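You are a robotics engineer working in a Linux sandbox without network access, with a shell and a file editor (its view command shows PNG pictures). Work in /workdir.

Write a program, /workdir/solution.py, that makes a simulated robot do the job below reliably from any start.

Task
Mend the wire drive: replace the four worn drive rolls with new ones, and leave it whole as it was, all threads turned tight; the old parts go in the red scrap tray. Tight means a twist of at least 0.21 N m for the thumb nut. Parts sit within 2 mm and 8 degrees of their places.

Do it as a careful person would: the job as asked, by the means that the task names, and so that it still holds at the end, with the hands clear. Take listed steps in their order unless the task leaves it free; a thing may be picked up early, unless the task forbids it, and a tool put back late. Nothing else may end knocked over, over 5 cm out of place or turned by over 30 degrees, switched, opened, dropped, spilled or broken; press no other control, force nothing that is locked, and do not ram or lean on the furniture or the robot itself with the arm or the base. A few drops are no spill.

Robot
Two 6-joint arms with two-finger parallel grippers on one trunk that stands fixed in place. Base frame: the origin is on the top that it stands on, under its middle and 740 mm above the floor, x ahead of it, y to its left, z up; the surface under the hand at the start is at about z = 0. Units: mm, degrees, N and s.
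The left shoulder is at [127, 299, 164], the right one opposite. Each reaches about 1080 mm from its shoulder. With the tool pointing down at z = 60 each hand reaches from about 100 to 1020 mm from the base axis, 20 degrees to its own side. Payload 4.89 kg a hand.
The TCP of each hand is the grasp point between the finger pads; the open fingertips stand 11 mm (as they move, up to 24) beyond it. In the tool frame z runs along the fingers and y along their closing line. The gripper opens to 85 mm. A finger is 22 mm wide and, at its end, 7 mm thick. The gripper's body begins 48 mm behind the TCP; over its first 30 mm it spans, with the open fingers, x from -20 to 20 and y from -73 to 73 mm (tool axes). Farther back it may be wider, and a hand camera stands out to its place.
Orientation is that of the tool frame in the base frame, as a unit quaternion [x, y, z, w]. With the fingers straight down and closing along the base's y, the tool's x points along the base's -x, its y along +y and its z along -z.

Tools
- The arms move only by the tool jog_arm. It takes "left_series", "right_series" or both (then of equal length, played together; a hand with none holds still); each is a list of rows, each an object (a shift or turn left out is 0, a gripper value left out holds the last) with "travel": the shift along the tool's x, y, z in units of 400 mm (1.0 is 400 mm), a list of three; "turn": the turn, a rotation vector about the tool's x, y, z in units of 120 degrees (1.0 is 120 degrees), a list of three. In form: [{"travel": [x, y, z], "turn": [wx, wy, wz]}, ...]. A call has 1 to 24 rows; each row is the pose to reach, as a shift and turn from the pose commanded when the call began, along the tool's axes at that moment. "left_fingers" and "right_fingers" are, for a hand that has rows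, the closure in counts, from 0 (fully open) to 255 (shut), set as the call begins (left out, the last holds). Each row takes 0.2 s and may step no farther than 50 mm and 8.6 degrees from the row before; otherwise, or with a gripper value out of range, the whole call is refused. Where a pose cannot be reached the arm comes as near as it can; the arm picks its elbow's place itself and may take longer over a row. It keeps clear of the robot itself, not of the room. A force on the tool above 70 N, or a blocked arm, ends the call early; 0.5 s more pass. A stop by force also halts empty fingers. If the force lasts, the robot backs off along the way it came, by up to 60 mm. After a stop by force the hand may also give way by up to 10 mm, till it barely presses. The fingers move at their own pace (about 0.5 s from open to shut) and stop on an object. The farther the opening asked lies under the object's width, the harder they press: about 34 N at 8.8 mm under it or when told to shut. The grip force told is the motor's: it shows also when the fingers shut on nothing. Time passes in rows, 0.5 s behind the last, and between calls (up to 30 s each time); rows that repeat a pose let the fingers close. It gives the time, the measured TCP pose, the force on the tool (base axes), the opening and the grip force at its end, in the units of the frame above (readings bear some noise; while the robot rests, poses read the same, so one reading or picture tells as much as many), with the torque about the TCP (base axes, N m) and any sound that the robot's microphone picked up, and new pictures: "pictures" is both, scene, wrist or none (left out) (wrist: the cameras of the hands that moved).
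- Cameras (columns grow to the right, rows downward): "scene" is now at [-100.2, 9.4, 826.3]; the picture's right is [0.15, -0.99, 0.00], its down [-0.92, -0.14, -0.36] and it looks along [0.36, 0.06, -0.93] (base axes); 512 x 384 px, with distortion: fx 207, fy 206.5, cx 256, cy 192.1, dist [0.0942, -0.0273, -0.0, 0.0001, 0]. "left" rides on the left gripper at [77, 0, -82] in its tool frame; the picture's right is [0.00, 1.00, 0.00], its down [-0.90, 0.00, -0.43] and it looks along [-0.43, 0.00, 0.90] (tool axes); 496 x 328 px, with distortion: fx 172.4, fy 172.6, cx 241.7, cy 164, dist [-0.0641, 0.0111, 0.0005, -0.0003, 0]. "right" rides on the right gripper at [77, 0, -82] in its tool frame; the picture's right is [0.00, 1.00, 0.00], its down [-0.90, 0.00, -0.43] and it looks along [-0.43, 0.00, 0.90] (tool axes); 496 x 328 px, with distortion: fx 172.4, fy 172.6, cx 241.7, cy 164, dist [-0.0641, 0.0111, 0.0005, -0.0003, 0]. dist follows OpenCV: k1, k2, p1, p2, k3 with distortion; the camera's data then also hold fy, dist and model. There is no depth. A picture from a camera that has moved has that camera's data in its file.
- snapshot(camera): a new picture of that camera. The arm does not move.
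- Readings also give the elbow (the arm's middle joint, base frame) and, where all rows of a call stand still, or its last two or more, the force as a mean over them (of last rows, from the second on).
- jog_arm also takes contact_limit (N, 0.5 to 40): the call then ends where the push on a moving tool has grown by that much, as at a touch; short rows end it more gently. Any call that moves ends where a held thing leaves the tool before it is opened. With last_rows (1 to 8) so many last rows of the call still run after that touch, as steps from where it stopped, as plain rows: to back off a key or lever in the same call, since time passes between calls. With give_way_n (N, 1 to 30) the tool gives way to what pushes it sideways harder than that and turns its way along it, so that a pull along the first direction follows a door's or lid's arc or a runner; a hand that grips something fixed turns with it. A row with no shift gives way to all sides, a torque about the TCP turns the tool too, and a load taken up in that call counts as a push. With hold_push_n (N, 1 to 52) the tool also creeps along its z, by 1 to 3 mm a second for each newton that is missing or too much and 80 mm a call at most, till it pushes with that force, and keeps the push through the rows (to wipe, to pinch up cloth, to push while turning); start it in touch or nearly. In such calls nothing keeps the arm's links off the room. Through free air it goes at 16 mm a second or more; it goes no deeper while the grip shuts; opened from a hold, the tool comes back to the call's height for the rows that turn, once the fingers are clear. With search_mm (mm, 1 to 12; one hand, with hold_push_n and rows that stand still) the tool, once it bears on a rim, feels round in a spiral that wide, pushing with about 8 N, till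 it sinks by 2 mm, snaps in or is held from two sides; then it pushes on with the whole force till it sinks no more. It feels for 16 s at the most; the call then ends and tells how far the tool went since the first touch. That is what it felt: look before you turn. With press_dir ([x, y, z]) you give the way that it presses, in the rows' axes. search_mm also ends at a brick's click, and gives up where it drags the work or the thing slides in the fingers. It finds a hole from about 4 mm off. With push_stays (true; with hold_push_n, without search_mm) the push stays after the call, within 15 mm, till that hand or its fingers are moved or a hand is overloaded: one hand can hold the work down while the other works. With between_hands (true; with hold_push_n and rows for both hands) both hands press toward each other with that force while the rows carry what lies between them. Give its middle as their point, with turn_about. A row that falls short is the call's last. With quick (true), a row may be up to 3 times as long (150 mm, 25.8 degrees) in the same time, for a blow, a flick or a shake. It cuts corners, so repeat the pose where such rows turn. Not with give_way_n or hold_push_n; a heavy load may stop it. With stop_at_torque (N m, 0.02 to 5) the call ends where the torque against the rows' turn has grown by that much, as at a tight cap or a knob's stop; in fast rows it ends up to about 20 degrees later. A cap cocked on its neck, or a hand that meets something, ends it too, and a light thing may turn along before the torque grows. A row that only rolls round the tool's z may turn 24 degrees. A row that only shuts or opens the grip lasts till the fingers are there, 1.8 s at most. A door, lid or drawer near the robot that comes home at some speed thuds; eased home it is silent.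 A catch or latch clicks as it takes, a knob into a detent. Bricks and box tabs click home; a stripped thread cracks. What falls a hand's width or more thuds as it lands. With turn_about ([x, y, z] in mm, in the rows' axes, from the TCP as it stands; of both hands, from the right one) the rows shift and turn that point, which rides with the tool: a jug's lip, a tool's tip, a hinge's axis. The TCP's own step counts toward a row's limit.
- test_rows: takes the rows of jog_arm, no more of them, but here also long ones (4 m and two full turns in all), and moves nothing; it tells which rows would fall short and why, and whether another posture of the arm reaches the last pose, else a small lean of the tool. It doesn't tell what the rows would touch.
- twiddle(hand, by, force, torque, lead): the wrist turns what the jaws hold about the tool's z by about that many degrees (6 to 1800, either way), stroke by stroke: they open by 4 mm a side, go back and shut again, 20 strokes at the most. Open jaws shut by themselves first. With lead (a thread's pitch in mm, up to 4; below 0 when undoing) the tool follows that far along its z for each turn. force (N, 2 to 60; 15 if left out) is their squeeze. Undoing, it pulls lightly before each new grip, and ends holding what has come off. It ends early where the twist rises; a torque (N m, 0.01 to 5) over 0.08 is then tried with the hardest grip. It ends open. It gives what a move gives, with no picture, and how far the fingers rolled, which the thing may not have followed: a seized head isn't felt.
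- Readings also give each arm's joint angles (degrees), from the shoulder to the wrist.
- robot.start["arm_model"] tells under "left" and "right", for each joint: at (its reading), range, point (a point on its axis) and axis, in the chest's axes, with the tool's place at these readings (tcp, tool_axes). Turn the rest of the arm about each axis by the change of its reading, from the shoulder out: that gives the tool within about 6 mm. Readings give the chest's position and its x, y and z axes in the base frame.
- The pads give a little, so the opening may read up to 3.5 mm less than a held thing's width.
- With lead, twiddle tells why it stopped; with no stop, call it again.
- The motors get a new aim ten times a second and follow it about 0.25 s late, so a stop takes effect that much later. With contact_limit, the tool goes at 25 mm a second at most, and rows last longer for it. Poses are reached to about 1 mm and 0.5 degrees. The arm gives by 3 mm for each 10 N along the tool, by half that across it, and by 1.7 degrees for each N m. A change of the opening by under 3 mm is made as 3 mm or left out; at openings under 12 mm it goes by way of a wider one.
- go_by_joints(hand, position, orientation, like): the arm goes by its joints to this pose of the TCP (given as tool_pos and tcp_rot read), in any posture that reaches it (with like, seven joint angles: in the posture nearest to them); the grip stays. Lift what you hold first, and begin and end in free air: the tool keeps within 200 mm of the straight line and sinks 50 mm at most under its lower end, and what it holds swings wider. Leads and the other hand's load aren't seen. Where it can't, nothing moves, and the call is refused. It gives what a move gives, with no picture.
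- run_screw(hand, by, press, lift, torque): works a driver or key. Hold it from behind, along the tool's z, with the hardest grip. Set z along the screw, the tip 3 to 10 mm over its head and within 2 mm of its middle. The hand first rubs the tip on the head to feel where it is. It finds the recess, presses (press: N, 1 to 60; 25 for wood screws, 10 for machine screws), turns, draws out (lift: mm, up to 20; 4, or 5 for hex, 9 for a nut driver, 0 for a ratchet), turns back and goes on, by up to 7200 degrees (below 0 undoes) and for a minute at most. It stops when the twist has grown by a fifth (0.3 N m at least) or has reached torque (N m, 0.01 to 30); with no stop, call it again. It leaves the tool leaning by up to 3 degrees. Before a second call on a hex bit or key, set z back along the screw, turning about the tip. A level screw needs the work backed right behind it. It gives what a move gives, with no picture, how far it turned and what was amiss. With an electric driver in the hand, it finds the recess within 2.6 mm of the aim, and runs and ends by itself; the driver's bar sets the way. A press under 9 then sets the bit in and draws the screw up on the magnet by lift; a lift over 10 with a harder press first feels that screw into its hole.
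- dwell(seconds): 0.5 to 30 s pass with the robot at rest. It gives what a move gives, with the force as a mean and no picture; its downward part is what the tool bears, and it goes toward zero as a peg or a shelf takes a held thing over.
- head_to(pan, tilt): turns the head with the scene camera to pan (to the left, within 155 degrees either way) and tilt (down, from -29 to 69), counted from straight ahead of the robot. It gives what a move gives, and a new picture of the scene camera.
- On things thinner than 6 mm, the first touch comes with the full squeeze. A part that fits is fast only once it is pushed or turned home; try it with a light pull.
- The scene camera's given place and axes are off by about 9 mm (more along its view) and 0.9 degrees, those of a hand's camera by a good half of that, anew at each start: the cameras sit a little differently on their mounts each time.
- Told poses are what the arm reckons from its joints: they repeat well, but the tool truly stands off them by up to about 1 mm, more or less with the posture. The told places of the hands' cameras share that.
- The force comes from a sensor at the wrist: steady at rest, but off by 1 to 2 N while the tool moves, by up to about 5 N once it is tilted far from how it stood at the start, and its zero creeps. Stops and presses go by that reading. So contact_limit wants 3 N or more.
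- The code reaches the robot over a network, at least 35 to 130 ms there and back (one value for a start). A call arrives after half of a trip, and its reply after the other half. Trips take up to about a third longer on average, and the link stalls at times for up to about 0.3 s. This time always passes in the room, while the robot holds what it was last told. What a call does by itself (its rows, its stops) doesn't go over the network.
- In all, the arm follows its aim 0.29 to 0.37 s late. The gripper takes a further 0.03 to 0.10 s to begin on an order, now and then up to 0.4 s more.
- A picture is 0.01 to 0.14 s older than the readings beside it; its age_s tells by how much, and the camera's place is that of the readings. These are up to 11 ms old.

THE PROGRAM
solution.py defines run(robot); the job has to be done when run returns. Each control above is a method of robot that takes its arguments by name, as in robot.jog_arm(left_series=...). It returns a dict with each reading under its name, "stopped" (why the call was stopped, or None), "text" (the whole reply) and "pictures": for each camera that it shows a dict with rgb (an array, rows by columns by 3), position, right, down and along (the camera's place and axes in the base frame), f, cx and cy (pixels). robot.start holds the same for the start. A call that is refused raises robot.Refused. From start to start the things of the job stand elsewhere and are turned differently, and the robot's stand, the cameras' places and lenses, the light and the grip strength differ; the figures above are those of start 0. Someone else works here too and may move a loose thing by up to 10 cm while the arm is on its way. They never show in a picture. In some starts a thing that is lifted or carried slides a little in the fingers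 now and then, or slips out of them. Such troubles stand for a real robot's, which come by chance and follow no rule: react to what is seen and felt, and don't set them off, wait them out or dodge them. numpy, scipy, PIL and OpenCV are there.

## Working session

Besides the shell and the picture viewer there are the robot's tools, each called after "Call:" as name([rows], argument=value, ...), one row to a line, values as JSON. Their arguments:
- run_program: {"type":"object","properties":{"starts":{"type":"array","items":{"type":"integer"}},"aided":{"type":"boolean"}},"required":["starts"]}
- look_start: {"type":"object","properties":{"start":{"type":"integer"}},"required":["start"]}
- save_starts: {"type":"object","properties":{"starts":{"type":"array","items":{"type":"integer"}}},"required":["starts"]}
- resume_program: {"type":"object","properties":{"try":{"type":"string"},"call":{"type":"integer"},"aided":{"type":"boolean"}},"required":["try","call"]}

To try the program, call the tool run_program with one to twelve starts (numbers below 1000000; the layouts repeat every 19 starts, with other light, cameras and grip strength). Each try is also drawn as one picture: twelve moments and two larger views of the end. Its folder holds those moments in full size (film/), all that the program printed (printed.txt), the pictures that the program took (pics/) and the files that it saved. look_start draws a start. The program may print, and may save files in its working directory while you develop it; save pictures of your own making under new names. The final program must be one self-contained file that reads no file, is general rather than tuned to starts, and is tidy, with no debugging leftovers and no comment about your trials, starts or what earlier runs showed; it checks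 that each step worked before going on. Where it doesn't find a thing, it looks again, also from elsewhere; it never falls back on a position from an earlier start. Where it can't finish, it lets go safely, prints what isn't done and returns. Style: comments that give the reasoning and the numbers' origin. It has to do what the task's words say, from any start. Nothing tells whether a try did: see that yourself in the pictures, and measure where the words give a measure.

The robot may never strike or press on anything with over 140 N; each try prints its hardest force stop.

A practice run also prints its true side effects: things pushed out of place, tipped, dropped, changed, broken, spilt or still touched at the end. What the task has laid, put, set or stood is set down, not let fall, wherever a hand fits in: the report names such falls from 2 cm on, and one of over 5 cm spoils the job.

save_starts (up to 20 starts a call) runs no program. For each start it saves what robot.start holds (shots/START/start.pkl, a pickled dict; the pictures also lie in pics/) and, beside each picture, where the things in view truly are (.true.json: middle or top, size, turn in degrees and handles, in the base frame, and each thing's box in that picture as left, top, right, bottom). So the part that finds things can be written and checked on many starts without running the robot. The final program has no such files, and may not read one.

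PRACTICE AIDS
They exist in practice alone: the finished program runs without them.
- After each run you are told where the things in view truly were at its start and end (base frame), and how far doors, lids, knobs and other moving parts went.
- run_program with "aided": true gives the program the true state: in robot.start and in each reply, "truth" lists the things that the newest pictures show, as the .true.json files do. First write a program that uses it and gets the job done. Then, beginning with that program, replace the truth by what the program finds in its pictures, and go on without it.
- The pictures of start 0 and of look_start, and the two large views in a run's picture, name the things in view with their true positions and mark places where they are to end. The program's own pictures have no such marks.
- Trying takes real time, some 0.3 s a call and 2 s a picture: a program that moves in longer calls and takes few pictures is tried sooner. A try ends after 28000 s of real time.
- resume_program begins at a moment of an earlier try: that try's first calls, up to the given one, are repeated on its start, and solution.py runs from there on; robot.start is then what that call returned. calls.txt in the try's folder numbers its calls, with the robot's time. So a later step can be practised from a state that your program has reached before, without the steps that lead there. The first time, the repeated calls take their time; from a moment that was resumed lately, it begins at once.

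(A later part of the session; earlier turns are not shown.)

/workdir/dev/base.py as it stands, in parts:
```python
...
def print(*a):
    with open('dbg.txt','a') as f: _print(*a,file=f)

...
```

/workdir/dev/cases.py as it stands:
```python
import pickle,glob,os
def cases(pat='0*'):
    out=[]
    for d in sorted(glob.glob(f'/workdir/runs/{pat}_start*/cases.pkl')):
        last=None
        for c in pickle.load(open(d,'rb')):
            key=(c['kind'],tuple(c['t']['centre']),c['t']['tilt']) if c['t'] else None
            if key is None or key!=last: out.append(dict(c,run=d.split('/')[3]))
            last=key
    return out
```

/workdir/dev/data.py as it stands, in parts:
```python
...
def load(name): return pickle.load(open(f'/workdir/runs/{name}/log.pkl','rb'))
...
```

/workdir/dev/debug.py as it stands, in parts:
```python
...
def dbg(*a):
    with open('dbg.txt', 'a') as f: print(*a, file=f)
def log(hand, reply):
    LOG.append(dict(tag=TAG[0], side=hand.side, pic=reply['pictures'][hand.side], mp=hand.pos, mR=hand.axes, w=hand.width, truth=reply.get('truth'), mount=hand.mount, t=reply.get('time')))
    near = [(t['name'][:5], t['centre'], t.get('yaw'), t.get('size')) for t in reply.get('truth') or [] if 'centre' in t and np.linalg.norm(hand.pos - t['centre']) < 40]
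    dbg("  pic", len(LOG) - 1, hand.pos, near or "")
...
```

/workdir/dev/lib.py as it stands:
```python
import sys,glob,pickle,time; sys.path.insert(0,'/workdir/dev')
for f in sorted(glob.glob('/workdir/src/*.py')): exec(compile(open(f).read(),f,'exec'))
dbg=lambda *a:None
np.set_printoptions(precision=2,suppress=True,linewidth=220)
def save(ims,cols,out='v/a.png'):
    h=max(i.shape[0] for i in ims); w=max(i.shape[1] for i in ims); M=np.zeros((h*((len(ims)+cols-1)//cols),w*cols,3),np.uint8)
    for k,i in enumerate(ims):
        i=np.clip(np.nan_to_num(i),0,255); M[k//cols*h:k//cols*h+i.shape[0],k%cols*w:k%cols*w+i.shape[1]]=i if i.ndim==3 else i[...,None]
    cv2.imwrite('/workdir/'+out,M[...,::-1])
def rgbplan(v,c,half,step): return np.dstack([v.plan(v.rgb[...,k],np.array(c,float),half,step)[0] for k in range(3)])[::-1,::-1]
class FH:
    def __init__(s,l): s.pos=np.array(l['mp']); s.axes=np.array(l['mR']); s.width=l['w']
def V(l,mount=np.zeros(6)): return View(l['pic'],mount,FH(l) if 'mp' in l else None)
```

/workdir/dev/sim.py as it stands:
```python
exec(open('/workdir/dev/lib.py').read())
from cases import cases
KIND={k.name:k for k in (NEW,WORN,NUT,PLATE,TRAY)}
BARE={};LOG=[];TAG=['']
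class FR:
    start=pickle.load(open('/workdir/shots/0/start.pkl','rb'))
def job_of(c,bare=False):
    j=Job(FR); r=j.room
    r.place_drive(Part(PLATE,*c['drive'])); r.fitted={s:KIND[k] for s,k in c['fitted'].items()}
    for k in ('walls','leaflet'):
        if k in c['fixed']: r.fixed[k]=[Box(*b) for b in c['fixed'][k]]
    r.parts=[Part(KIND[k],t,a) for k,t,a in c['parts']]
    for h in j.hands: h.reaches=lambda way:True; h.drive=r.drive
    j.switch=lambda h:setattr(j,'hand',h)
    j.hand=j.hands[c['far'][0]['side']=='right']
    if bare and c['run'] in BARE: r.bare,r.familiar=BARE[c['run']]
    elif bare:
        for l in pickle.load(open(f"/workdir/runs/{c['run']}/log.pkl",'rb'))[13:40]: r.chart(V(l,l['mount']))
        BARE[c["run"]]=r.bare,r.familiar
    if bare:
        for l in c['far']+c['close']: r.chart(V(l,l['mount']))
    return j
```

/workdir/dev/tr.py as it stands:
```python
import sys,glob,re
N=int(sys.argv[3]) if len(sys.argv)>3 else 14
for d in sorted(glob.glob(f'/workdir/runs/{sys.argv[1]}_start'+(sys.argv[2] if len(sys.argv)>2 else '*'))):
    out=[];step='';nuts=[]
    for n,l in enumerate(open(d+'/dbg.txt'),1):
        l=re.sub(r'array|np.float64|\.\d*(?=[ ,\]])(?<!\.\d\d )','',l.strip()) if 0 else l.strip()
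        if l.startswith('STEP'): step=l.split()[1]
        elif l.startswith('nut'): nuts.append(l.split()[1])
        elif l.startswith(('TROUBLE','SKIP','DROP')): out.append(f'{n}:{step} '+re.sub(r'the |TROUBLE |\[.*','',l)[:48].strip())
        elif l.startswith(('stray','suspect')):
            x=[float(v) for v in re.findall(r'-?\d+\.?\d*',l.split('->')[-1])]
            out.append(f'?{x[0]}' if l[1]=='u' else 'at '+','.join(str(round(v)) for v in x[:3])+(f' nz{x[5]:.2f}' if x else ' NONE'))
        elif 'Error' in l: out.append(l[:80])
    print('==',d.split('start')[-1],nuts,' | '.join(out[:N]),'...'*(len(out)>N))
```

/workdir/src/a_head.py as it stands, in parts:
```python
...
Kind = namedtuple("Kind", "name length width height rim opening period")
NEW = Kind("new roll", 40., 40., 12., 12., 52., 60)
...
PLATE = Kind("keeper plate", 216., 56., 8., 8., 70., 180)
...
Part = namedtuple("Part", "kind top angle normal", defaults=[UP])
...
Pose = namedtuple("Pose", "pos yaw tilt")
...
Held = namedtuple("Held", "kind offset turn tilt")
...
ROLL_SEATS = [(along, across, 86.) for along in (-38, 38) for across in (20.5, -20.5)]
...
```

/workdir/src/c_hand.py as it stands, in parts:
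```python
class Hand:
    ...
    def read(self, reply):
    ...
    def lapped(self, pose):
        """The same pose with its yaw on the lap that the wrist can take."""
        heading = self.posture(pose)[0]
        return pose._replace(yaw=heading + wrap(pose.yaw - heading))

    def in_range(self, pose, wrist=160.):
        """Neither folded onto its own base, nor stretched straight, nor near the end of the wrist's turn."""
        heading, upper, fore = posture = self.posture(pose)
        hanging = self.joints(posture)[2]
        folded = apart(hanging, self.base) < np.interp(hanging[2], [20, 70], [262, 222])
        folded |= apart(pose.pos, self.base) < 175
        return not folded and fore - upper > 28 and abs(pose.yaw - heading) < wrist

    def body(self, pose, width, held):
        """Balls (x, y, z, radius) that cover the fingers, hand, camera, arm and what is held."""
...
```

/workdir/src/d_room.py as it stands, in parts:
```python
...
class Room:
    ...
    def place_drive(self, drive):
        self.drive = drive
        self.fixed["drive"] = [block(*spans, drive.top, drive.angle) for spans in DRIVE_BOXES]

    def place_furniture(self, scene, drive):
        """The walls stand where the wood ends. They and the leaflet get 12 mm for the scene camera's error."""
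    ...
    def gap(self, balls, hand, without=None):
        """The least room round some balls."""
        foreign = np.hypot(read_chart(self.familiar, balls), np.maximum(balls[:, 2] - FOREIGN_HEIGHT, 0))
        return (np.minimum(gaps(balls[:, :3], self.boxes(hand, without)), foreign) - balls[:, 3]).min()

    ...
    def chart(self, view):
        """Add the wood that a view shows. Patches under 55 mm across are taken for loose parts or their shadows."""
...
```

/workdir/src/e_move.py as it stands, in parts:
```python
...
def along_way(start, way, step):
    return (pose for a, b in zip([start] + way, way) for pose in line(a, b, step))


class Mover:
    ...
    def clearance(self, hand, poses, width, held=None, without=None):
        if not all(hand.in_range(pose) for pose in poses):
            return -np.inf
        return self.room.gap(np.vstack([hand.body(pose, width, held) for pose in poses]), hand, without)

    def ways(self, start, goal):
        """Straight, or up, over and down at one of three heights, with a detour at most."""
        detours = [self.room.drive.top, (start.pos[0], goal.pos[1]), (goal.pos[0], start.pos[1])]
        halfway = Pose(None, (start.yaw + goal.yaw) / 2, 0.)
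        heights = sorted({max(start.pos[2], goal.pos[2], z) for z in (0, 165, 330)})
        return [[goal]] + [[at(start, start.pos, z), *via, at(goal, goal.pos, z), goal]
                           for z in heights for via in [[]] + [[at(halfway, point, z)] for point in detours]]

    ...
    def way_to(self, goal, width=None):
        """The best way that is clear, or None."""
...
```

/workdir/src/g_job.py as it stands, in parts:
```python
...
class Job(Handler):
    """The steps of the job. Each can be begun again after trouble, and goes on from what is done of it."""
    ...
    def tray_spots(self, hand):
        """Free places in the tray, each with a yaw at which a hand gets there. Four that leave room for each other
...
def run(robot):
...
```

Call:
run_program(starts=[31,32,33,34,35,36,37,41,43,45,47,44])

```text
start 31: the program ran to its end; ended at 862 s after 391 calls; force stops 0; side effects: none; picture: runs/020_start31/film.png
truly, at the start (base frame, mm): new drive roll middle [370.0, 318.0, 6.0], turned -104.0 degrees; new drive roll middle [292.0, 282.0, 6.0], turned 80.0 degrees; new drive roll middle [114.0, 82.0, 6.0], turned -23.0 degrees; keeper plate middle [250.0, 70.0, 91.0], turned -90.0 degrees; thumb nut middle [250.0, 162.0, 104.0], turned -90.0 degrees; thumb nut middle [250.0, -22.0, 104.0], turned -90.0 degrees; worn drive roll middle [229.0, 108.0, 80.0], turned -90.0 degrees; worn drive roll middle [229.0, 32.0, 80.0], turned -90.0 degrees; worn drive roll middle [270.0, 108.0, 80.0], turned -90.0 degrees; red scrap tray top [204.0, -170.0, 4.0], turned -100.0 degrees; leaflet middle [547.0, 177.0, 133.0], turned -98.0 degrees
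truly, at the end (base frame, mm): new drive roll middle [349.0, 414.0, 6.0], turned 44.0 degrees; new drive roll middle [370.0, 318.0, 6.0], turned -104.0 degrees; new drive roll middle [270.0, 32.0, 80.0], turned 90.0 degrees; new drive roll middle [230.0, 32.0, 80.0], turned -30.0 degrees; keeper plate middle [515.0, -185.0, 4.0], turned -45.0 degrees; thumb nut middle [80.0, 190.0, 9.0], turned -134.0 degrees; thumb nut middle [366.0, -170.0, 9.0], turned -134.0 degrees; worn drive roll middle [239.0, -148.0, 10.0], turned -10.0 degrees; worn drive roll middle [176.0, -137.0, 10.0], turned -10.0 degrees; worn drive roll middle [165.0, -192.0, 10.0], turned -6.0 degrees; worn drive roll middle [230.0, -203.0, 10.0], turned -10.0 degrees; red scrap tray top [204.0, -170.0, 4.0], turned -100.0 degrees; red scrap tray middle [204.0, -170.0, 15.0], turned -100.0 degrees
Stopped: the right arm stopped in row 6 (right hand): the held thing left the tool; the commanded pose is now the measured one. Not done: new roll on, new roll on, look at the new rolls, keeper plate on, thumb nut on, thumb nut on, look into the tray, count the worn rolls, stand clear

start 32: the program ran to its end; ended at 1312 s after 534 calls; force stops 0; side effects: none; picture: runs/020_start32/film.png
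truly, at the start (base frame, mm): new drive roll middle [214.0, 310.0, 6.0], turned -86.0 degrees; new drive roll middle [122.0, 219.0, 6.0], turned -159.0 degrees; new drive roll middle [230.0, 413.0, 6.0], turned -149.0 degrees; new drive roll middle [104.0, 298.0, 6.0], turned 170.0 degrees; keeper plate middle [250.0, 120.0, 91.0], turned -90.0 degrees; thumb nut middle [250.0, 212.0, 104.0], turned -90.0 degrees; thumb nut middle [250.0, 28.0, 104.0], turned -90.0 degrees; worn drive roll middle [229.0, 158.0, 80.0], turned -90.0 degrees; worn drive roll middle [229.0, 82.0, 80.0], turned -90.0 degrees; worn drive roll middle [270.0, 158.0, 80.0], turned -90.0 degrees; worn drive roll middle [270.0, 82.0, 80.0], turned -90.0 degrees; red scrap tray top [284.0, -131.0, 4.0], turned -117.0 degrees; leaflet middle [561.0, 245.0, 133.0], turned -94.0 degrees; red scrap tray middle [284.0, -131.0, 15.0], turned -117.0 degrees; corner block middle [432.0, -305.0, 22.0], turned -90.0 degrees
truly, at the end (base frame, mm): new drive roll middle [271.0, 82.0, 80.0], turned -90.0 degrees; new drive roll middle [230.0, 82.0, 80.0], turned -149.0 degrees; new drive roll middle [271.0, 158.0, 80.0], turned 90.0 degrees; new drive roll middle [230.0, 158.0, 80.0], turned 90.0 degrees; keeper plate middle [250.0, 120.0, 91.0], turned -90.0 degrees; thumb nut middle [250.0, 212.0, 104.0], turned -136.0 degrees; thumb nut middle [250.0, 28.0, 104.0], turned -31.0 degrees; worn drive roll middle [301.0, -172.0, 10.0], turned -25.0 degrees; worn drive roll middle [243.0, -144.0, 10.0], turned -25.0 degrees; worn drive roll middle [325.0, -120.0, 10.0], turned -25.0 degrees; worn drive roll middle [267.0, -94.0, 10.0], turned -25.0 degrees; red scrap tray top [284.0, -131.0, 4.0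], turned -117.0 degrees; red scrap tray middle [284.0, -131.0, 15.0], turned -117.0 degrees; stop pin middle [240.0, -274.0, 30.0], turned 90.0 degrees; corner block middle [327.0, -305.0, 22.0], turned -90.0 degrees
Done.

start 33: the program ran to its end; ended at 1334 s after 536 calls; force stops 0; side effects: none; picture: runs/020_start33/film.png
truly, at the start (base frame, mm): new drive roll middle [147.0, 232.0, 6.0], turned -168.0 degrees; new drive roll middle [163.0, 323.0, 6.0], turned 145.0 degrees; new drive roll middle [386.0, 301.0, 6.0], turned 144.0 degrees; new drive roll middle [499.0, 265.0, 6.0], turned -46.0 degrees; keeper plate middle [300.0, 70.0, 91.0], turned -90.0 degrees; thumb nut middle [300.0, 162.0, 104.0], turned -90.0 degrees; thumb nut middle [300.0, -22.0, 104.0], turned -90.0 degrees; worn drive roll middle [279.0, 108.0, 80.0], turned -90.0 degrees; worn drive roll middle [279.0, 32.0, 80.0], turned -90.0 degrees; worn drive roll middle [320.0, 108.0, 80.0], turned -90.0 degrees; worn drive roll middle [320.0, 32.0, 80.0], turned -90.0 degrees; red scrap tray top [260.0, -192.0, 4.0], turned -74.0 degrees; leaflet middle [627.0, 3.0, 133.0], turned -88.0 degrees; red scrap tray middle [260.0, -192.0, 15.0], turned -74.0 degrees
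truly, at the end (base frame, mm): new drive roll middle [280.0, 32.0, 80.0], turned 152.0 degrees; new drive roll middle [279.0, 108.0, 80.0], turned 153.0 degrees; new drive roll middle [321.0, 32.0, 80.0], turned 151.0 degrees; new drive roll middle [320.0, 108.0, 80.0], turned 30.0 degrees; keeper plate middle [300.0, 70.0, 91.0], turned -90.0 degrees; thumb nut middle [300.0, 162.0, 104.0], turned 123.0 degrees; thumb nut middle [300.0, -22.0, 104.0], turned 158.0 degrees; worn drive roll middle [220.0, -172.0, 10.0], turned -165.0 degrees; worn drive roll middle [283.0, -155.0, 10.0], turned -174.0 degrees; worn drive roll middle [235.0, -226.0, 10.0], turned -165.0 degrees; worn drive roll middle [297.0, -209.0, 10.0], turned -165.0 degrees; red scrap tray top [260.0, -192.0, 4.0], turned -74.0 degrees; leaflet middle [627.0, 3.0, 133.0], turned -88.0 degrees; red scrap tray middle [260.0, -192.0, 15.0], turned -74.0 degrees; stop pin middle [290.0, -324.0, 30.0], turned 90.0 degrees
Done.

start 34: the program ran to its end; ended at 1232 s after 440 calls; force stops 0; side effects: none; picture: runs/020_start34/film.png
truly, at the start (base frame, mm): new drive roll middle [514.0, 221.0, 6.0], turned -81.0 degrees; new drive roll middle [388.0, 251.0, 6.0], turned 163.0 degrees; new drive roll middle [142.0, -61.0, 6.0], turned -96.0 degrees; new drive roll middle [350.0, 142.0, 6.0], turned 151.0 degrees; keeper plate middle [300.0, -30.0, 91.0], turned -90.0 degrees; thumb nut middle [300.0, 62.0, 104.0], turned -90.0 degrees; thumb nut middle [300.0, -122.0, 104.0], turned -90.0 degrees; worn drive roll middle [279.0, 8.0, 80.0], turned -90.0 degrees; worn drive roll middle [280.0, -68.0, 80.0], turned -90.0 degrees; red scrap tray top [329.0, -284.0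, 4.0], turned -83.0 degrees; corner block middle [482.0, -455.0, 22.0], turned -90.0 degrees; leaflet middle [603.0, -71.0, 133.0], turned -89.0 degrees; corner block middle [377.0, -455.0, 22.0], turned -90.0 degrees; corner block middle [482.0, -560.0, 22.0], turned -90.0 degrees; corner block middle [377.0, -560.0, 22.0], turned -90.0 degrees; red scrap tray middle [329.0, -284.0, 15.0], turned -83.0 degrees
truly, at the end (base frame, mm): new drive roll middle [321.0, 8.0, 80.0], turned -29.0 degrees; new drive roll middle [280.0, 8.0, 80.0], turned 150.0 degrees; new drive roll middle [280.0, -68.0, 80.0], turned -89.0 degrees; new drive roll middle [321.0, -68.0, 80.0], turned -150.0 degrees; keeper plate middle [300.0, -30.0, 91.0], turned -90.0 degrees; thumb nut middle [300.0, 62.0, 104.0], turned -138.0 degrees; thumb nut middle [300.0, -122.0, 104.0], turned -22.0 degrees; worn drive roll middle [294.0, -260.0, 10.0], turned -175.0 degrees; worn drive roll middle [358.0, -254.0, 10.0], turned -175.0 degrees; worn drive roll middle [298.0, -316.0, 10.0], turned -175.0 degrees; worn drive roll middle [363.0, -310.0, 10.0], turned -175.0 degrees; red scrap tray top [329.0, -284.0, 4.0], turned -83.0 degrees; leaflet middle [603.0, -71.0, 133.0], turned -89.0 degrees; red scrap tray middle [329.0, -284.0, 15.0], turned -83.0 degrees
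Done.

start 35: the program ran to its end; ended at 1702 s after 801 calls; force stops 0; side effects: none; picture: runs/020_start35/film.png
truly, at the start (base frame, mm): new drive roll middle [435.0, 352.0, 6.0], turned -33.0 degrees; new drive roll middle [271.0, 245.0, 6.0], turned -165.0 degrees; new drive roll middle [382.0, 210.0, 6.0], turned 175.0 degrees; new drive roll middle [192.0, 241.0, 6.0], turned -36.0 degrees; keeper plate middle [300.0, 20.0, 91.0], turned -90.0 degrees; thumb nut middle [300.0, 112.0, 104.0], turned -90.0 degrees; thumb nut middle [300.0, -72.0, 104.0], turned -90.0 degrees; worn drive roll middle [279.0, 58.0, 80.0], turned -90.0 degrees; worn drive roll middle [279.0, -18.0, 80.0], turned -90.0 degrees; worn drive roll middle [320.0, 58.0, 80.0], turned -90.0 degrees; worn drive roll middle [320.0, -18.0, 80.0], turned -90.0 degrees; red scrap tray top [197.0, -208.0, 4.0], turned -65.0 degrees; leaflet middle [604.0, 28.0, 133.0], turned -91.0 degrees; corner block middle [482.0, -405.0, 22.0], turned -90.0 degrees; corner block middle [377.0, -405.0, 22.0], turned -90.0 degrees; stop pin middle [290.0, -374.0, 30.0], turned 90.0 degrees
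truly, at the end (base frame, mm): new drive roll middle [320.0, 58.0, 80.0], turned -31.0 degrees; new drive roll middle [321.0, -18.0, 80.0], turned -151.0 degrees; new drive roll middle [280.0, -18.0, 80.0], turned 151.0 degrees; new drive roll middle [280.0, 58.0, 80.0], turned -29.0 degrees; keeper plate middle [300.0, 20.0, 91.0], turned -90.0 degrees; thumb nut middle [300.0, 112.0, 104.0], turned -138.0 degrees; thumb nut middle [300.0, -72.0, 104.0], turned -178.0 degrees; worn drive roll middle [156.0, -197.0, 10.0], turned -159.0 degrees; worn drive roll middle [214.0, -169.0, 10.0], turned -155.0 degrees; worn drive roll middle [179.0, -248.0, 10.0], turned -155.0 degrees; worn drive roll middle [236.0, -219.0, 10.0], turned -87.0 degrees; red scrap tray top [197.0, -208.0, 4.0], turned -65.0 degrees; leaflet middle [604.0, 28.0, 133.0], turned -91.0 degrees
Done.

start 36: the program ran to its end; ended at 1255 s after 458 calls; force stops 0; side effects: none; picture: runs/020_start36/film.png
truly, at the start (base frame, mm): new drive roll middle [110.0, 14.0, 6.0], turned -163.0 degrees; new drive roll middle [428.0, 247.0, 6.0], turned 103.0 degrees; new drive roll middle [308.0, 158.0, 6.0], turned -27.0 degrees; new drive roll middle [418.0, 165.0, 6.0], turned 56.0 degrees; keeper plate middle [300.0, -30.0, 91.0], turned -90.0 degrees; thumb nut middle [300.0, 62.0, 104.0], turned -90.0 degrees; thumb nut middle [300.0, -122.0, 104.0], turned -90.0 degrees; worn drive roll middle [279.0, 8.0, 80.0], turned -90.0 degrees; worn drive roll middle [279.0, -68.0, 80.0], turned -90.0 degrees; worn drive roll middle [320.0, 8.0, 80.0], turned -90.0 degrees; worn drive roll middle [320.0, -68.0, 80.0], turned -90.0 degrees; red scrap tray top [230.0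, -249.0, 4.0], turned -86.0 degrees; leaflet middle [589.0, -114.0, 133.0], turned -86.0 degrees; corner block middle [482.0, -455.0, 22.0], turned -90.0 degrees; corner block middle [377.0, -455.0, 22.0], turned -90.0 degrees; stop pin middle [290.0, -424.0, 30.0], turned 90.0 degrees
truly, at the end (base frame, mm): new drive roll middle [280.0, -68.0, 80.0], turned 150.0 degrees; new drive roll middle [321.0, 8.0, 80.0], turned 87.0 degrees; new drive roll middle [321.0, -68.0, 80.0], turned 30.0 degrees; new drive roll middle [280.0, 8.0, 80.0], turned 29.0 degrees; keeper plate middle [300.0, -30.0, 91.0], turned -90.0 degrees; thumb nut middle [300.0, 62.0, 104.0], turned -139.0 degrees; thumb nut middle [300.0, -122.0, 104.0], turned 149.0 degrees; worn drive roll middle [195.0, -225.0, 10.0], turned -175.0 degrees; worn drive roll middle [259.0, -219.0, 10.0], turned -175.0 degrees; worn drive roll middle [200.0, -281.0, 10.0], turned -175.0 degrees; worn drive roll middle [269.0, -261.0, 10.0], turned -130.0 degrees; red scrap tray top [230.0, -249.0, 4.0], turned -86.0 degrees; leaflet middle [589.0, -114.0, 133.0], turned -86.0 degrees
Done.

start 37: the program ran to its end; ended at 2342 s after 2150 calls; force stops 0; side effects: none; picture: runs/020_start37/film.png
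truly, at the start (base frame, mm): new drive roll middle [293.0, 262.0, 6.0], turned -63.0 degrees; new drive roll middle [402.0, 180.0, 6.0], turned 146.0 degrees; new drive roll middle [142.0, 169.0, 6.0], turned -30.0 degrees; new drive roll middle [251.0, 187.0, 6.0], turned -16.0 degrees; keeper plate middle [250.0, -80.0, 91.0], turned -90.0 degrees; thumb nut middle [250.0, 12.0, 104.0], turned -90.0 degrees; thumb nut middle [250.0, -172.0, 104.0], turned -90.0 degrees; worn drive roll middle [229.0, -42.0, 80.0], turned -90.0 degrees; worn drive roll middle [229.0, -118.0, 80.0], turned -90.0 degrees; red scrap tray top [260.0, -326.0, 4.0], turned -113.0 degrees; leaflet middle [547.0, -111.0, 133.0], turned -90.0 degrees; corner block middle [432.0, -505.0, 22.0], turned -90.0 degrees; corner block middle [327.0, -505.0, 22.0], turned -90.0 degrees; corner block middle [432.0, -610.0, 22.0], turned -90.0 degrees
truly, at the end (base frame, mm): new drive roll middle [293.0, 262.0, 6.0], turned -63.0 degrees; new drive roll middle [402.0, 180.0, 6.0], turned 146.0 degrees; new drive roll middle [142.0, 169.0, 6.0], turned -30.0 degrees; new drive roll middle [251.0, 187.0, 6.0], turned -16.0 degrees; keeper plate middle [455.0, 279.0, 4.0], turned -45.0 degrees; thumb nut middle [184.0, 250.0, 9.0], turned -88.0 degrees; thumb nut middle [80.0, -125.0, 9.0], turned -90.0 degrees; worn drive roll middle [94.0, -260.0, 6.0], turned -82.0 degrees; worn drive roll middle [301.0, -314.0, 10.0], turned -25.0 degrees; worn drive roll middle [270.0, -42.0, 80.0], turned -90.0 degrees; worn drive roll middle [242.0, -288.0, 10.0], turned -25.0 degrees; red scrap tray top [260.0, -326.0, 4.0], turned -113.0 degrees; leaflet middle [547.0, -111.0, 133.0], turned -90.0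 degrees
Stopped: the worn roll could not be put in the tray. Not done: worn roll into the tray, worn roll into the tray, new roll on, new roll on, new roll on, new roll on, look at the new rolls, keeper plate on, thumb nut on, thumb nut on, look into the tray, count the worn rolls, stand clear

start 41: the program ran to its end; ended at 1262 s after 459 calls; force stops 0; side effects: none; picture: runs/020_start41/film.png
truly, at the start (base frame, mm): new drive roll middle [321.0, 291.0, 6.0], turned 99.0 degrees; new drive roll middle [161.0, 69.0, 6.0], turned -85.0 degrees; new drive roll middle [387.0, 348.0, 6.0], turned -67.0 degrees; new drive roll middle [119.0, 151.0, 6.0], turned -176.0 degrees; keeper plate middle [300.0, 70.0, 91.0], turned -90.0 degrees; thumb nut middle [300.0, 162.0, 104.0], turned -90.0 degrees; thumb nut middle [300.0, -22.0, 104.0], turned -90.0 degrees; worn drive roll middle [279.0, 108.0, 80.0], turned -90.0 degrees; worn drive roll middle [279.0, 32.0, 80.0], turned -90.0 degrees; worn drive roll middle [320.0, 108.0, 80.0], turned -90.0 degrees; worn drive roll middle [320.0, 32.0, 80.0], turned -90.0 degrees; red scrap tray top [232.0, -152.0, 4.0], turned -90.0 degrees; leaflet middle [563.0, 123.0, 133.0], turned -79.0 degrees; corner block middle [482.0, -355.0, 22.0], turned -90.0 degrees; corner block middle [377.0, -355.0, 22.0], turned -90.0 degrees; red scrap tray middle [232.0, -152.0, 15.0], turned -90.0 degrees
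truly, at the end (base frame, mm): new drive roll middle [280.0, 108.0, 80.0], turned 89.0 degrees; new drive roll middle [280.0, 32.0, 80.0], turned -90.0 degrees; new drive roll middle [321.0, 108.0, 80.0], turned -30.0 degrees; new drive roll middle [321.0, 32.0, 80.0], turned -149.0 degrees; keeper plate middle [300.0, 70.0, 91.0], turned -90.0 degrees; thumb nut middle [300.0, 162.0, 104.0], turned -87.0 degrees; thumb nut middle [300.0, -22.0, 104.0], turned 103.0 degrees; worn drive roll middle [198.0, -125.0, 10.0], turned 0.0 degrees; worn drive roll middle [264.0, -125.0, 10.0], turned 0.0 degrees; worn drive roll middle [201.0, -180.0, 10.0], turned 0.0 degrees; worn drive roll middle [264.0, -181.0, 10.0], turned 0.0 degrees; red scrap tray top [232.0, -152.0, 4.0], turned -90.0 degrees; red scrap tray middle [232.0, -152.0, 15.0], turned -90.0 degrees; leaflet middle [563.0, 123.0, 133.0], turned -79.0 degrees
Done.

start 43: the program ran to its end; ended at 1489 s after 672 calls; force stops 1, the hardest at 70 N; side effects: none; picture: runs/020_start43/film.png
truly, at the start (base frame, mm): new drive roll middle [215.0, -38.0, 6.0], turned -71.0 degrees; new drive roll middle [403.0, 153.0, 6.0], turned 111.0 degrees; new drive roll middle [156.0, 224.0, 6.0], turned -99.0 degrees; new drive roll middle [178.0, 82.0, 6.0], turned 82.0 degrees; keeper plate middle [300.0, -30.0, 91.0], turned -90.0 degrees; thumb nut middle [300.0, 62.0, 104.0], turned -90.0 degrees; thumb nut middle [300.0, -122.0, 104.0], turned -90.0 degrees; worn drive roll middle [279.0, 8.0, 80.0], turned -90.0 degrees; worn drive roll middle [279.0, -68.0, 80.0], turned -90.0 degrees; worn drive roll middle [320.0, 8.0, 80.0], turned -90.0 degrees; worn drive roll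 middle [320.0, -68.0, 80.0], turned -90.0 degrees; red scrap tray top [278.0, -289.0, 4.0], turned -98.0 degrees; corner block middle [482.0, -455.0, 22.0], turned -90.0 degrees; corner block middle [482.0, -560.0, 22.0], turned -90.0 degrees; leaflet middle [577.0, -139.0, 133.0], turned -93.0 degrees; corner block middle [377.0, -455.0, 22.0], turned -90.0 degrees
truly, at the end (base frame, mm): new drive roll middle [280.0, -68.0, 80.0], turned -31.0 degrees; new drive roll middle [280.0, 8.0, 80.0], turned 90.0 degrees; new drive roll middle [320.0, 8.0, 80.0], turned -30.0 degrees; new drive roll middle [320.0, -68.0, 80.0], turned 90.0 degrees; keeper plate middle [300.0, -30.0, 91.0], turned -90.0 degrees; thumb nut middle [300.0, 62.0, 104.0], turned -107.0 degrees; thumb nut middle [300.0, -122.0, 104.0], turned 157.0 degrees; worn drive roll middle [271.0, -272.0, 10.0], turned -100.0 degrees; worn drive roll middle [304.0, -324.0, 10.0], turned -10.0 degrees; worn drive roll middle [243.0, -314.0, 10.0], turned -10.0 degrees; worn drive roll middle [317.0, -268.0, 10.0], turned -10.0 degrees; red scrap tray top [278.0, -289.0, 4.0], turned -98.0 degrees; leaflet middle [577.0, -139.0, 133.0], turned -93.0 degrees
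Done.

start 45: the program ran to its end; ended at 1257 s after 479 calls; force stops 0; side effects: none; picture: runs/020_start45/film.png
truly, at the start (base frame, mm): new drive roll middle [329.0, 203.0, 6.0], turned -1.0 degrees; new drive roll middle [436.0, 142.0, 6.0], turned 179.0 degrees; new drive roll middle [446.0, 71.0, 6.0], turned -146.0 degrees; new drive roll middle [107.0, 39.0, 6.0], turned -125.0 degrees; keeper plate middle [300.0, -30.0, 91.0], turned -90.0 degrees; thumb nut middle [300.0, 62.0, 104.0], turned -90.0 degrees; thumb nut middle [300.0, -122.0, 104.0], turned -90.0 degrees; worn drive roll middle [279.0, 8.0, 80.0], turned -90.0 degrees; worn drive roll middle [279.0, -68.0, 80.0], turned -90.0 degrees; worn drive roll middle [320.0, 8.0, 80.0], turned -90.0 degrees; worn drive roll middle [320.0, -68.0, 80.0], turned -90.0 degrees; red scrap tray top [311.0, -261.0, 4.0], turned -116.0 degrees; leaflet middle [599.0, -71.0, 133.0], turned -94.0 degrees; corner block middle [482.0, -455.0, 22.0], turned -90.0 degrees; corner block middle [377.0, -455.0, 22.0], turned -90.0 degrees; red scrap tray middle [311.0, -261.0, 15.0], turned -116.0 degrees
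truly, at the end (base frame, mm): new drive roll middle [280.0, 8.0, 80.0], turned -30.0 degrees; new drive roll middle [321.0, 8.0, 80.0], turned -149.0 degrees; new drive roll middle [321.0, -68.0, 80.0], turned -150.0 degrees; new drive roll middle [280.0, -68.0, 80.0], turned -150.0 degrees; keeper plate middle [300.0, -30.0, 91.0], turned -90.0 degrees; thumb nut middle [300.0, 62.0, 104.0], turned -136.0 degrees; thumb nut middle [300.0, -122.0, 104.0], turned 153.0 degrees; worn drive roll middle [327.0, -299.0, 10.0], turned -25.0 degrees; worn drive roll middle [268.0, -272.0, 10.0], turned -25.0 degrees; worn drive roll middle [350.0, -250.0, 10.0], turned -25.0 degrees; worn drive roll middle [293.0, -222.0, 10.0], turned -25.0 degrees; red scrap tray top [311.0, -261.0, 4.0], turned -116.0 degrees; leaflet middle [599.0, -71.0, 133.0], turned -94.0 degrees; red scrap tray middle [311.0, -261.0, 15.0], turned -116.0 degrees
Done.

start 47: the program ran to its end; ended at 1225 s after 474 calls; force stops 0; side effects: none; picture: runs/020_start47/film.png
truly, at the start (base frame, mm): new drive roll middle [326.0, 294.0, 6.0], turned -159.0 degrees; new drive roll middle [153.0, 317.0, 6.0], turned -37.0 degrees; new drive roll middle [335.0, 403.0, 6.0], turned 26.0 degrees; new drive roll middle [145.0, 124.0, 6.0], turned 68.0 degrees; keeper plate middle [250.0, 120.0, 91.0], turned -90.0 degrees; thumb nut middle [250.0, 212.0, 104.0], turned -90.0 degrees; thumb nut middle [250.0, 28.0, 104.0], turned -90.0 degrees; worn drive roll middle [229.0, 158.0, 80.0], turned -90.0 degrees; worn drive roll middle [229.0, 82.0, 80.0], turned -90.0 degrees; worn drive roll middle [270.0, 158.0, 80.0], turned -90.0 degrees; worn drive roll middle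 [270.0, 82.0, 80.0], turned -90.0 degrees; red scrap tray top [318.0, -131.0, 4.0], turned -88.0 degrees; leaflet middle [534.0, 115.0, 133.0], turned -89.0 degrees; red scrap tray middle [318.0, -131.0, 15.0], turned -88.0 degrees
truly, at the end (base frame, mm): new drive roll middle [271.0, 82.0, 80.0], turned -89.0 degrees; new drive roll middle [230.0, 158.0, 80.0], turned -33.0 degrees; new drive roll middle [271.0, 158.0, 80.0], turned 29.0 degrees; new drive roll middle [229.0, 82.0, 80.0], turned 89.0 degrees; keeper plate middle [250.0, 120.0, 91.0], turned -90.0 degrees; thumb nut middle [250.0, 28.0, 104.0], turned -46.0 degrees; thumb nut middle [250.0, 212.0, 104.0], turned -21.0 degrees; worn drive roll middle [286.0, -103.0, 10.0], turned 0.0 degrees; worn drive roll middle [350.0, -104.0, 10.0], turned 0.0 degrees; worn drive roll middle [286.0, -160.0, 10.0], turned 0.0 degrees; worn drive roll middle [350.0, -160.0, 10.0], turned 0.0 degrees; red scrap tray top [318.0, -131.0, 4.0], turned -88.0 degrees; red scrap tray middle [318.0, -131.0, 15.0], turned -88.0 degrees; leaflet middle [534.0, 115.0, 133.0], turned -89.0 degrees; stop pin middle [240.0, -274.0, 30.0], turned 90.0 degrees; corner block middle [327.0, -305.0, 22.0], turned -90.0 degrees
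Done.

start 44: the program ran to its end; ended at 1027 s after 511 calls; force stops 0; side effects: none; picture: runs/020_start44/film.png
truly, at the start (base frame, mm): new drive roll middle [296.0, 447.0, 6.0], turned 170.0 degrees; new drive roll middle [490.0, 385.0, 6.0], turned -150.0 degrees; new drive roll middle [335.0, 303.0, 6.0], turned -90.0 degrees; new drive roll middle [129.0, 166.0, 6.0], turned -122.0 degrees; keeper plate middle [300.0, 120.0, 91.0], turned -90.0 degrees; thumb nut middle [300.0, 212.0, 104.0], turned -90.0 degrees; thumb nut middle [300.0, 28.0, 104.0], turned -90.0 degrees; worn drive roll middle [279.0, 158.0, 80.0], turned -90.0 degrees; worn drive roll middle [279.0, 82.0, 80.0], turned -90.0 degrees; worn drive roll middle [320.0, 158.0, 80.0], turned -90.0 degrees; worn drive roll middle [320.0, 82.0, 80.0], turned -90.0 degrees; red scrap tray top [254.0, -97.0, 4.0], turned -78.0 degrees; leaflet middle [528.0, 110.0, 133.0], turned -87.0 degrees
truly, at the end (base frame, mm): new drive roll middle [296.0, 447.0, 6.0], turned 170.0 degrees; new drive roll middle [490.0, 385.0, 6.0], turned -150.0 degrees; new drive roll middle [335.0, 303.0, 6.0], turned -90.0 degrees; new drive roll middle [129.0, 166.0, 6.0], turned -122.0 degrees; keeper plate middle [201.0, 120.0, 4.0], turned -91.0 degrees; thumb nut middle [365.0, 385.0, 9.0], turned -89.0 degrees; thumb nut middle [125.0, 265.0, 9.0], turned -91.0 degrees; worn drive roll middle [280.0, 158.0, 80.0], turned -90.0 degrees; worn drive roll middle [280.0, 82.0, 80.0], turned -90.0 degrees; worn drive roll middle [320.0, 158.0, 80.0], turned -90.0 degrees; worn drive roll middle [320.0, 82.0, 80.0], turned -90.0 degrees; red scrap tray top [254.0, -97.0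, 4.0], turned -78.0 degrees; leaflet middle [528.0, 110.0, 133.0], turned -87.0 degrees; red scrap tray middle [254.0, -97.0, 15.0], turned -78.0 degrees; stop pin middle [290.0, -274.0, 30.0], turned 90.0 degrees; corner block middle [377.0, -305.0, 22.0], turned -90.0 degrees
Stopped: no hand can get at the keeper plate. Not done: keeper plate off, look at the shafts, look into the tray, worn roll into the tray, worn roll into the tray, worn roll into the tray, worn roll into the tray, new roll on, new roll on, new roll on, new roll on, look at the new rolls, keeper plate on, thumb nut on, thumb nut on, look into the tray, count the worn rolls, stand clear
```

```bash
cd /workdir
python dev/tr.py 020 '*' 16; cat runs/020*/dbg.txt | grep -c "  trim"; cat runs/020*/dbg.txt | grep -c "  go "; grep -h "  trim" runs/020_start34/dbg.txt | head -24
```

```text
== 31 [] 219:fit there is no clear way | 242:fit there is no clear way 
== 32 ['0.33', '0.29']  
== 33 ['0.27', '0.38'] 97:scrap right arm stopped in row 4 (right hand): held th | ?1.21 | at 217,-13,6 nz1.00 
== 34 ['0.27', '0.37']  
== 35 ['0.34', '0.29'] 49:remove right arm stopped in row 4 (right hand): held th | ?1.14 | at 166,-74,12 nz1.00 | 107:remove right arm stopped in row 12 (right hand): held t | ?0.79 | at 398,273,22 nz0.97 | 138:remove keeper plate doesn't lie as it was set down | ?1.36 | at 351,306,4 nz1.00 | 196:scrap right arm stopped in row 4 (right hand): held th | ?1.16 | at 171,-66,6 nz1.00 | 220:scrap right arm stopped in row 12 (right hand): held t | ?0.0 | ?1.24 | at 190,-5,6 nz1.00 ...
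== 36 ['0.34', '0.36']  
== 37 [] 230:scrap worn roll could not be put in tray | 354:scrap worn roll could not be put in tray | 476:scrap worn roll could not be put in tray | 598:scrap worn roll could not be put in tray | 720:scrap worn roll could not be put in tray | 842:scrap worn roll could not be put in tray | 964:scrap worn roll could not be put in tray | 1086:scrap worn roll could not be put in tray | 1208:scrap worn roll could not be put in tray | 1330:scrap worn roll could not be put in tray | 1452:scrap worn roll could not be put in tray 
== 41 ['0.39', '0.3']  
== 43 ['0.29', '0.27'] 78:remove right arm stopped in row 8 (right hand): held th | ?1.39 | at 464,189,4 nz1.00 | 181:fit left arm stopped in row 4 (left hand): held thin | ?0.71 | at 216,-36,9 nz1.00 | 206:fit left arm stopped in row 5 (left hand): held thin | ?1.16 | at 144,-159,6 nz1.00 
== 44 [] 76:remove right arm stopped in row 4 (right hand): held th | ?1.41 | at 201,120,4 nz1.00 | 96:remove no hand can get at keeper plate | ?1.41 | at 202,120,4 nz1.00 | 116:remove no hand can get at keeper plate | ?1.41 | at 201,120,4 nz1.00 | 136:remove no hand can get at keeper plate | ?1.41 | at 202,120,4 nz1.00 | 156:remove no hand can get at keeper plate | ?1.42 | at 201,120,4 nz1.00 | 176:remove no hand can get at keeper plate ...
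== 45 ['0.38', '0.28']  
== 47 ['0.26', '0.26']  
133
1364
  trim 3 [-0.56  0.64 -1.3 ] [-0.46 -0.    0.07]
  trim 3 [-0.4 -1.1 -1. ] [ 0.11 -0.12  0.08]
  trim 7 [ 0.57  1.09 -0.48] [-0.23 -0.01 -0.04]
  trim 2 [ 0.7 -0.6 -3.5] [0.22 0.4  0.05]
  trim 2 [-0.7 -0.8 -6. ] [-0.33 -0.15 -0.  ]
  trim 5 [1.   0.83 0.2 ] [ 0.11  0.16 -0.04]
  trim 2 [-0.52 -0.57 -4.7 ] [-0.1   0.05  0.21]
  trim 2 [-0.06 -0.3  -5.2 ] [ 0.23  0.11 -0.04]
  trim 2 [ 1.2 -1.1 -4. ] [0.24 0.24 0.4 ]
```

```bash
cd /workdir && cat > dev/f.sh <<'E'
#!/bin/bash
# f.sh RUN_START from,to [width]
sed -n "$2p" /workdir/runs/${1/_/_start}/dbg.txt | grep -v "^  parts\|^  pic" | sed 's/np.float64//g;s/array//g;s/Kind(name=\([^,]*\),[^)]*)/\1/;s/  */ /g' | cut -c1-${3:-150}
E
chmod +x dev/f.sh; dev/f.sh 020_31 200,260; echo 37; dev/f.sh 020_37 104,146; echo 43; grep -n "limit" runs/020_start43/dbg.txt runs/020_start43/calls.txt | cut -c1-200; echo 44; dev/f.sh 020_44 70,76
```

```text
 go r [(351, 413, 68, -45)] -15
 set down [0.35 0.95 0.8 ] -15
 go r [(350, 415, 75, -45)] 0
 measure new roll [349.98 415.27 12. 0.66 0. ] 1.0
 grip right 1 [349.98 415.27 25. ] -59 0 129
 go r [(350, 415, 75, -59)] 0
 measure new roll [350.09 415.5 12. 1.2 0. ] 1.0
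 grip right 0 [350.09 415.5 25. ] -59 0 129
 go r [(350, 416, 55, -59)] 0
 grasp new roll [-0.09 -0. -0.1 ] 40.0
 measure new roll [349.71 415.49 12.51 1.45 0.02] 1.0
 held [ 0.13 -0.28 12.39] -0.69 -0.08 moved [ 0.19 -0.28 -0.51]
 go r [(230, 108, 130, 0)] 0
TROUBLE there is no clear way [349.6 415.4 66. ] 812.9
STEP fit ('new roll', (38, 20.5, 86.0)) 820
 go r [(350, 415, 65, -45)] 0
 go r [(350, 415, 65, -45)] 0
 set down [0.1 0.31 0.51] 0
 go r [(350, 415, 75, -45)] 0
 measure new roll [350.49 415.26 12. 13.21 0. ] 1.0
 grip right 0 [350.49 415.26 25. ] -46 0 128
 go r [(350, 415, 75, -46)] 0
 measure new roll [350.43 415.26 12. 14.7 0. ] 1.0
 grip right 0 [350.43 415.26 25. ] -46 0 126
 go r [(350, 415, 55, -46)] 0
 grasp new roll [-0.03 -0.16 0.7 ] 40.0
 measure new roll [350.36 415.22 12.43 14.65 0.01] 1.0
 held [ 0.07 0.02 13.27] 0.71 -0.2 moved [ 0.02 0.02 -0.43]
 go r [(230, 108, 131, 0)] 0
TROUBLE there is no clear way [350.6 415.2 65.8] 844.3
STOP [350.9 415.2 91.8] time: 850.4 | left_tool_pos: [-73.6, 241.1, 722.3] | left_tcp_rot: [0.706, 0.708, 0.002, 0.002] | left_ft_force: [0.6, -0.4, -
 go r [(250, 70, 300, 0)] 0
37
STEP scrap ((-38, -20.5, 86.0),) 586
 go r [(250, -80, 300, 0)] 0
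 trim 5 [1.4 0.05 0.22] [0.08 0.14 0.13]
 trim 17 [-0.1 1.1 -0.93] [-0.11 0.34 0.23]
 go l [(363, 91, 411, 0), (271, -118, 411, 0), (271, -118, 134, 0)] 0
 grasp worn roll [ 0.01 -0.09 0.8 ] 39.9
 go l [(158, -118, 131, 0), (158, -118, 70, 0), (158, -248, 70, 0), (243, -287, 70, 65)] 0
 floor 13 1.0
 go l [(243, -287, 70, 65)] 0
 set down [-0.48 -0.6 0.6 ] 0
 go l [(301, -345, 150, -25)] 0
STEP scrap ((38, 20.5, 86.0),) 638
 go l [(230, -42, 134, 0)] 0
 grasp worn roll [ 0.38 -0.26 0.5 ] 39.9
 go l [(158, -42, 131, 0), (158, -42, 66, 0), (158, -248, 66, 0), (95, -260, 66, 0)] 0
 go l [(95, -260, 66, 0)] 0
 set down [ 0.6 -0.5 0.5] 0
 go l [(95, -260, 75, 0)] 0
 measure worn roll [ 94.82 -260.26 12. -0. -0. ] 1.0
 grip left 0 [ 94.82 -260.26 25. ] 0 0 80
 go l [(95, -260, 75, 0)] 0
 measure worn roll [ 95.47 -260.12 12. 0. -0. ] 1.0
 grip left 0 [ 95.47 -260.12 25. ] 0 0 79
 go l [(95, -260, 55, 0)] 0
 grasp worn roll [ 0.23 -0.38 0. ] 39.9
 measure worn roll [ 95.11 -260.41 12. 0. 0. ] 0.93
 held [ 0.59 0.17 13. ] 0.23 0.0 moved [ 0.35 0.17 -0. ]
 go l [(95, -260, 66, 0)] 0
 go l [(95, -260, 66, 0)] 0
 set down [ 0.4 -0.2 0. ] 0
 go l [(95, -260, 75, 0)] 0
43
runs/020_start43/dbg.txt:60:  twiddle [299.9  62.2 127. ] 29.9 the force on the tool passed its limit at 70 N (the readings are from after the stop); the commanded pose is now the measured one on the 
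44
 measure thumb nut [365.56 385.56 18. 0. -0. ] 0.86
STEP remove ((0, 0, 95.0),) 508
 go r [(365, 385, 143, 180), (300, 120, 143, 90), (300, 120, 143, 90)] 0
 grasp keeper plate [ 0.12 -0.13 0.4 ] 55.9
 go r [(180, 120, 139, 90), (180, 120, 62, 90), (200, -136, 62, 90), (110, -155, 62, 105)] 0
STOP [180.4 120.3 139.4] time: 523.5 | left_tool_pos: [-74.3, 241.2, 722.3] | left_tcp_rot: [0.708, 0.707, 0.001, -0.001] | left_ft_force: [0.0, -0.3,
TROUBLE the right arm stopped in row 4 (right hand): the held thing left the tool; the commanded pose is now the measured one [180.4 120.3 139.4] 523.
```

```bash
cd /workdir && cat >> dev/sim.py <<'E'
import re
def nums(s): return [float(x) for x in re.findall(r'-?\d+\.?\d*',s.replace('float64',''))]
def job_at(run,line,side):
    d='/workdir/runs/'+run.replace('_','_start'); T=open(d+'/dbg.txt').readlines()[:line]; L=pickle.load(open(d+'/log.pkl','rb'))
    last=lambda k:[l for l in T if l.strip().startswith(k)][-1]
    j=Job(FR); r=j.room; c=nums(last('calibrate')); r.place_drive(Part(PLATE,np.array([*c[6:8],95.]),c[8]))
    global find_leaflet; keep=find_leaflet; find_leaflet=lambda *a:np.array(nums(last('leaflet'))[:3]); r.place_furniture(V(L[0]),r.drive); find_leaflet=keep
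    K={k[0]:v for k,v in KIND.items()}
    r.parts=[Part(K[k],np.array([x,y,K[k].height]),a) for k,x,y,a in eval(last('parts').split('parts')[1])]
    for l in L[13:int(nums(last('pic'))[0])+1][:40]: r.chart(V(l,l['mount']))
    for h in j.hands: h.reaches=lambda way:True; h.drive=r.drive
    j.switch=lambda h:setattr(j,'hand',h); j.hand=j.hands[side=='r']; j.L=L
    return j
E
cat > dev/t22.py <<'E'
exec(open('/workdir/dev/sim.py').read())
j=job_at('020_31',219,'r'); h=j.hand; r=j.room; r.fitted={s:NEW for s in ROLL_SEATS[:2]}
h.aim=Pose(np.array([350,415,66.]),-59.,0.); h.width=40; h.held=Held(NEW,np.array([0,0,12.4]),0,0)
goal=Pose(np.array([230,108,130.]),0.,0.)
print(j.way_to(goal) is not None)
for w in j.ways(h.aim,goal)[::2]:
    print([int(r.gap(h.body(p,40,h.held),h)) if h.in_range(p,172) else -99 for p in along_way(h.aim,w,45)])
j=job_at('020_37',126,'l'); j.hand.aim=Pose(np.array([230,-42,131.]),0,0.)
for h in j.hands: print(h.side,[(*p.top[:2].round().astype(int).tolist(),round(y)) for p,y in j.tray_spots(h)])
for xy in (276,-367),(217,-344):
  for h in j.hands:
    print(xy,h.side,[round(max(j.clearance(h,[h.lapped(Pose(np.array([*xy,z]),y,0.)) for z in (29,70)],48),-99)) for y in range(-115,245,45)])
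E
OMP_NUM_THREADS=1 python dev/t22.py; grep -n "test_rows" runs/020_start31/calls.txt | tail -3 | cut -c1-200; grep -n -B1 -A3 dwell runs/020_start44/calls.txt | head -6 | cut -c1-120
```

```text
False
[11, 14, 26, 45, 31, 2, -1, -4, 19]
[-99, -99, 12, 25, 47, 47, 20, 1, 13, 18, 15, 12, 11, 13, 19, 19]
[-99, -99, -99, -7, -17, -26, -31, -2, 27, 59, 33, 10, 0, 19, 19]
[-99, -99, -99, 12, 27, 53, 71, 42, 34, 43, 50, 47, 46, 46, 47, 44, 19]
[-99, -99, -99, -99, -99, -17, -26, -31, 2, 27, 59, 60, 37, 34, 44, 19]
[-99, -99, -99, -99, -99, -99, -99, -99, 57, 96, 136, 129, 108, 93, 90, 87, 84, 82, 79, 79, 79, 79, 48, 19]
[-99, -99, -99, -99, -99, -99, -99, -99, -99, -99, -99, -99, 27, 59, 99, 110, 89, 79, 79, 79, 79, 48, 19]
left []
right []
(276, -367) left [-8, -8, -8, -8, -8, -99, -8, -8]
(276, -367) right [-99, -99, -99, -99, -99, -99, -99, -99]
(217, -344) left [-5, -5, -8, -5, -5, -99, -8, -5]
(217, -344) right [-99, -99, -99, -99, -99, -99, -99, -99]
377:377 837.6 s test_rows
378:378 837.8 s test_rows
389:389 856.4 s test_rows
134-134 523.5 s jog_arm
135:135 525.0 s dwell
136-136 526.5 s jog_arm
137-137 529.4 s jog_arm
138-138 529.5 s test_rows
--
```

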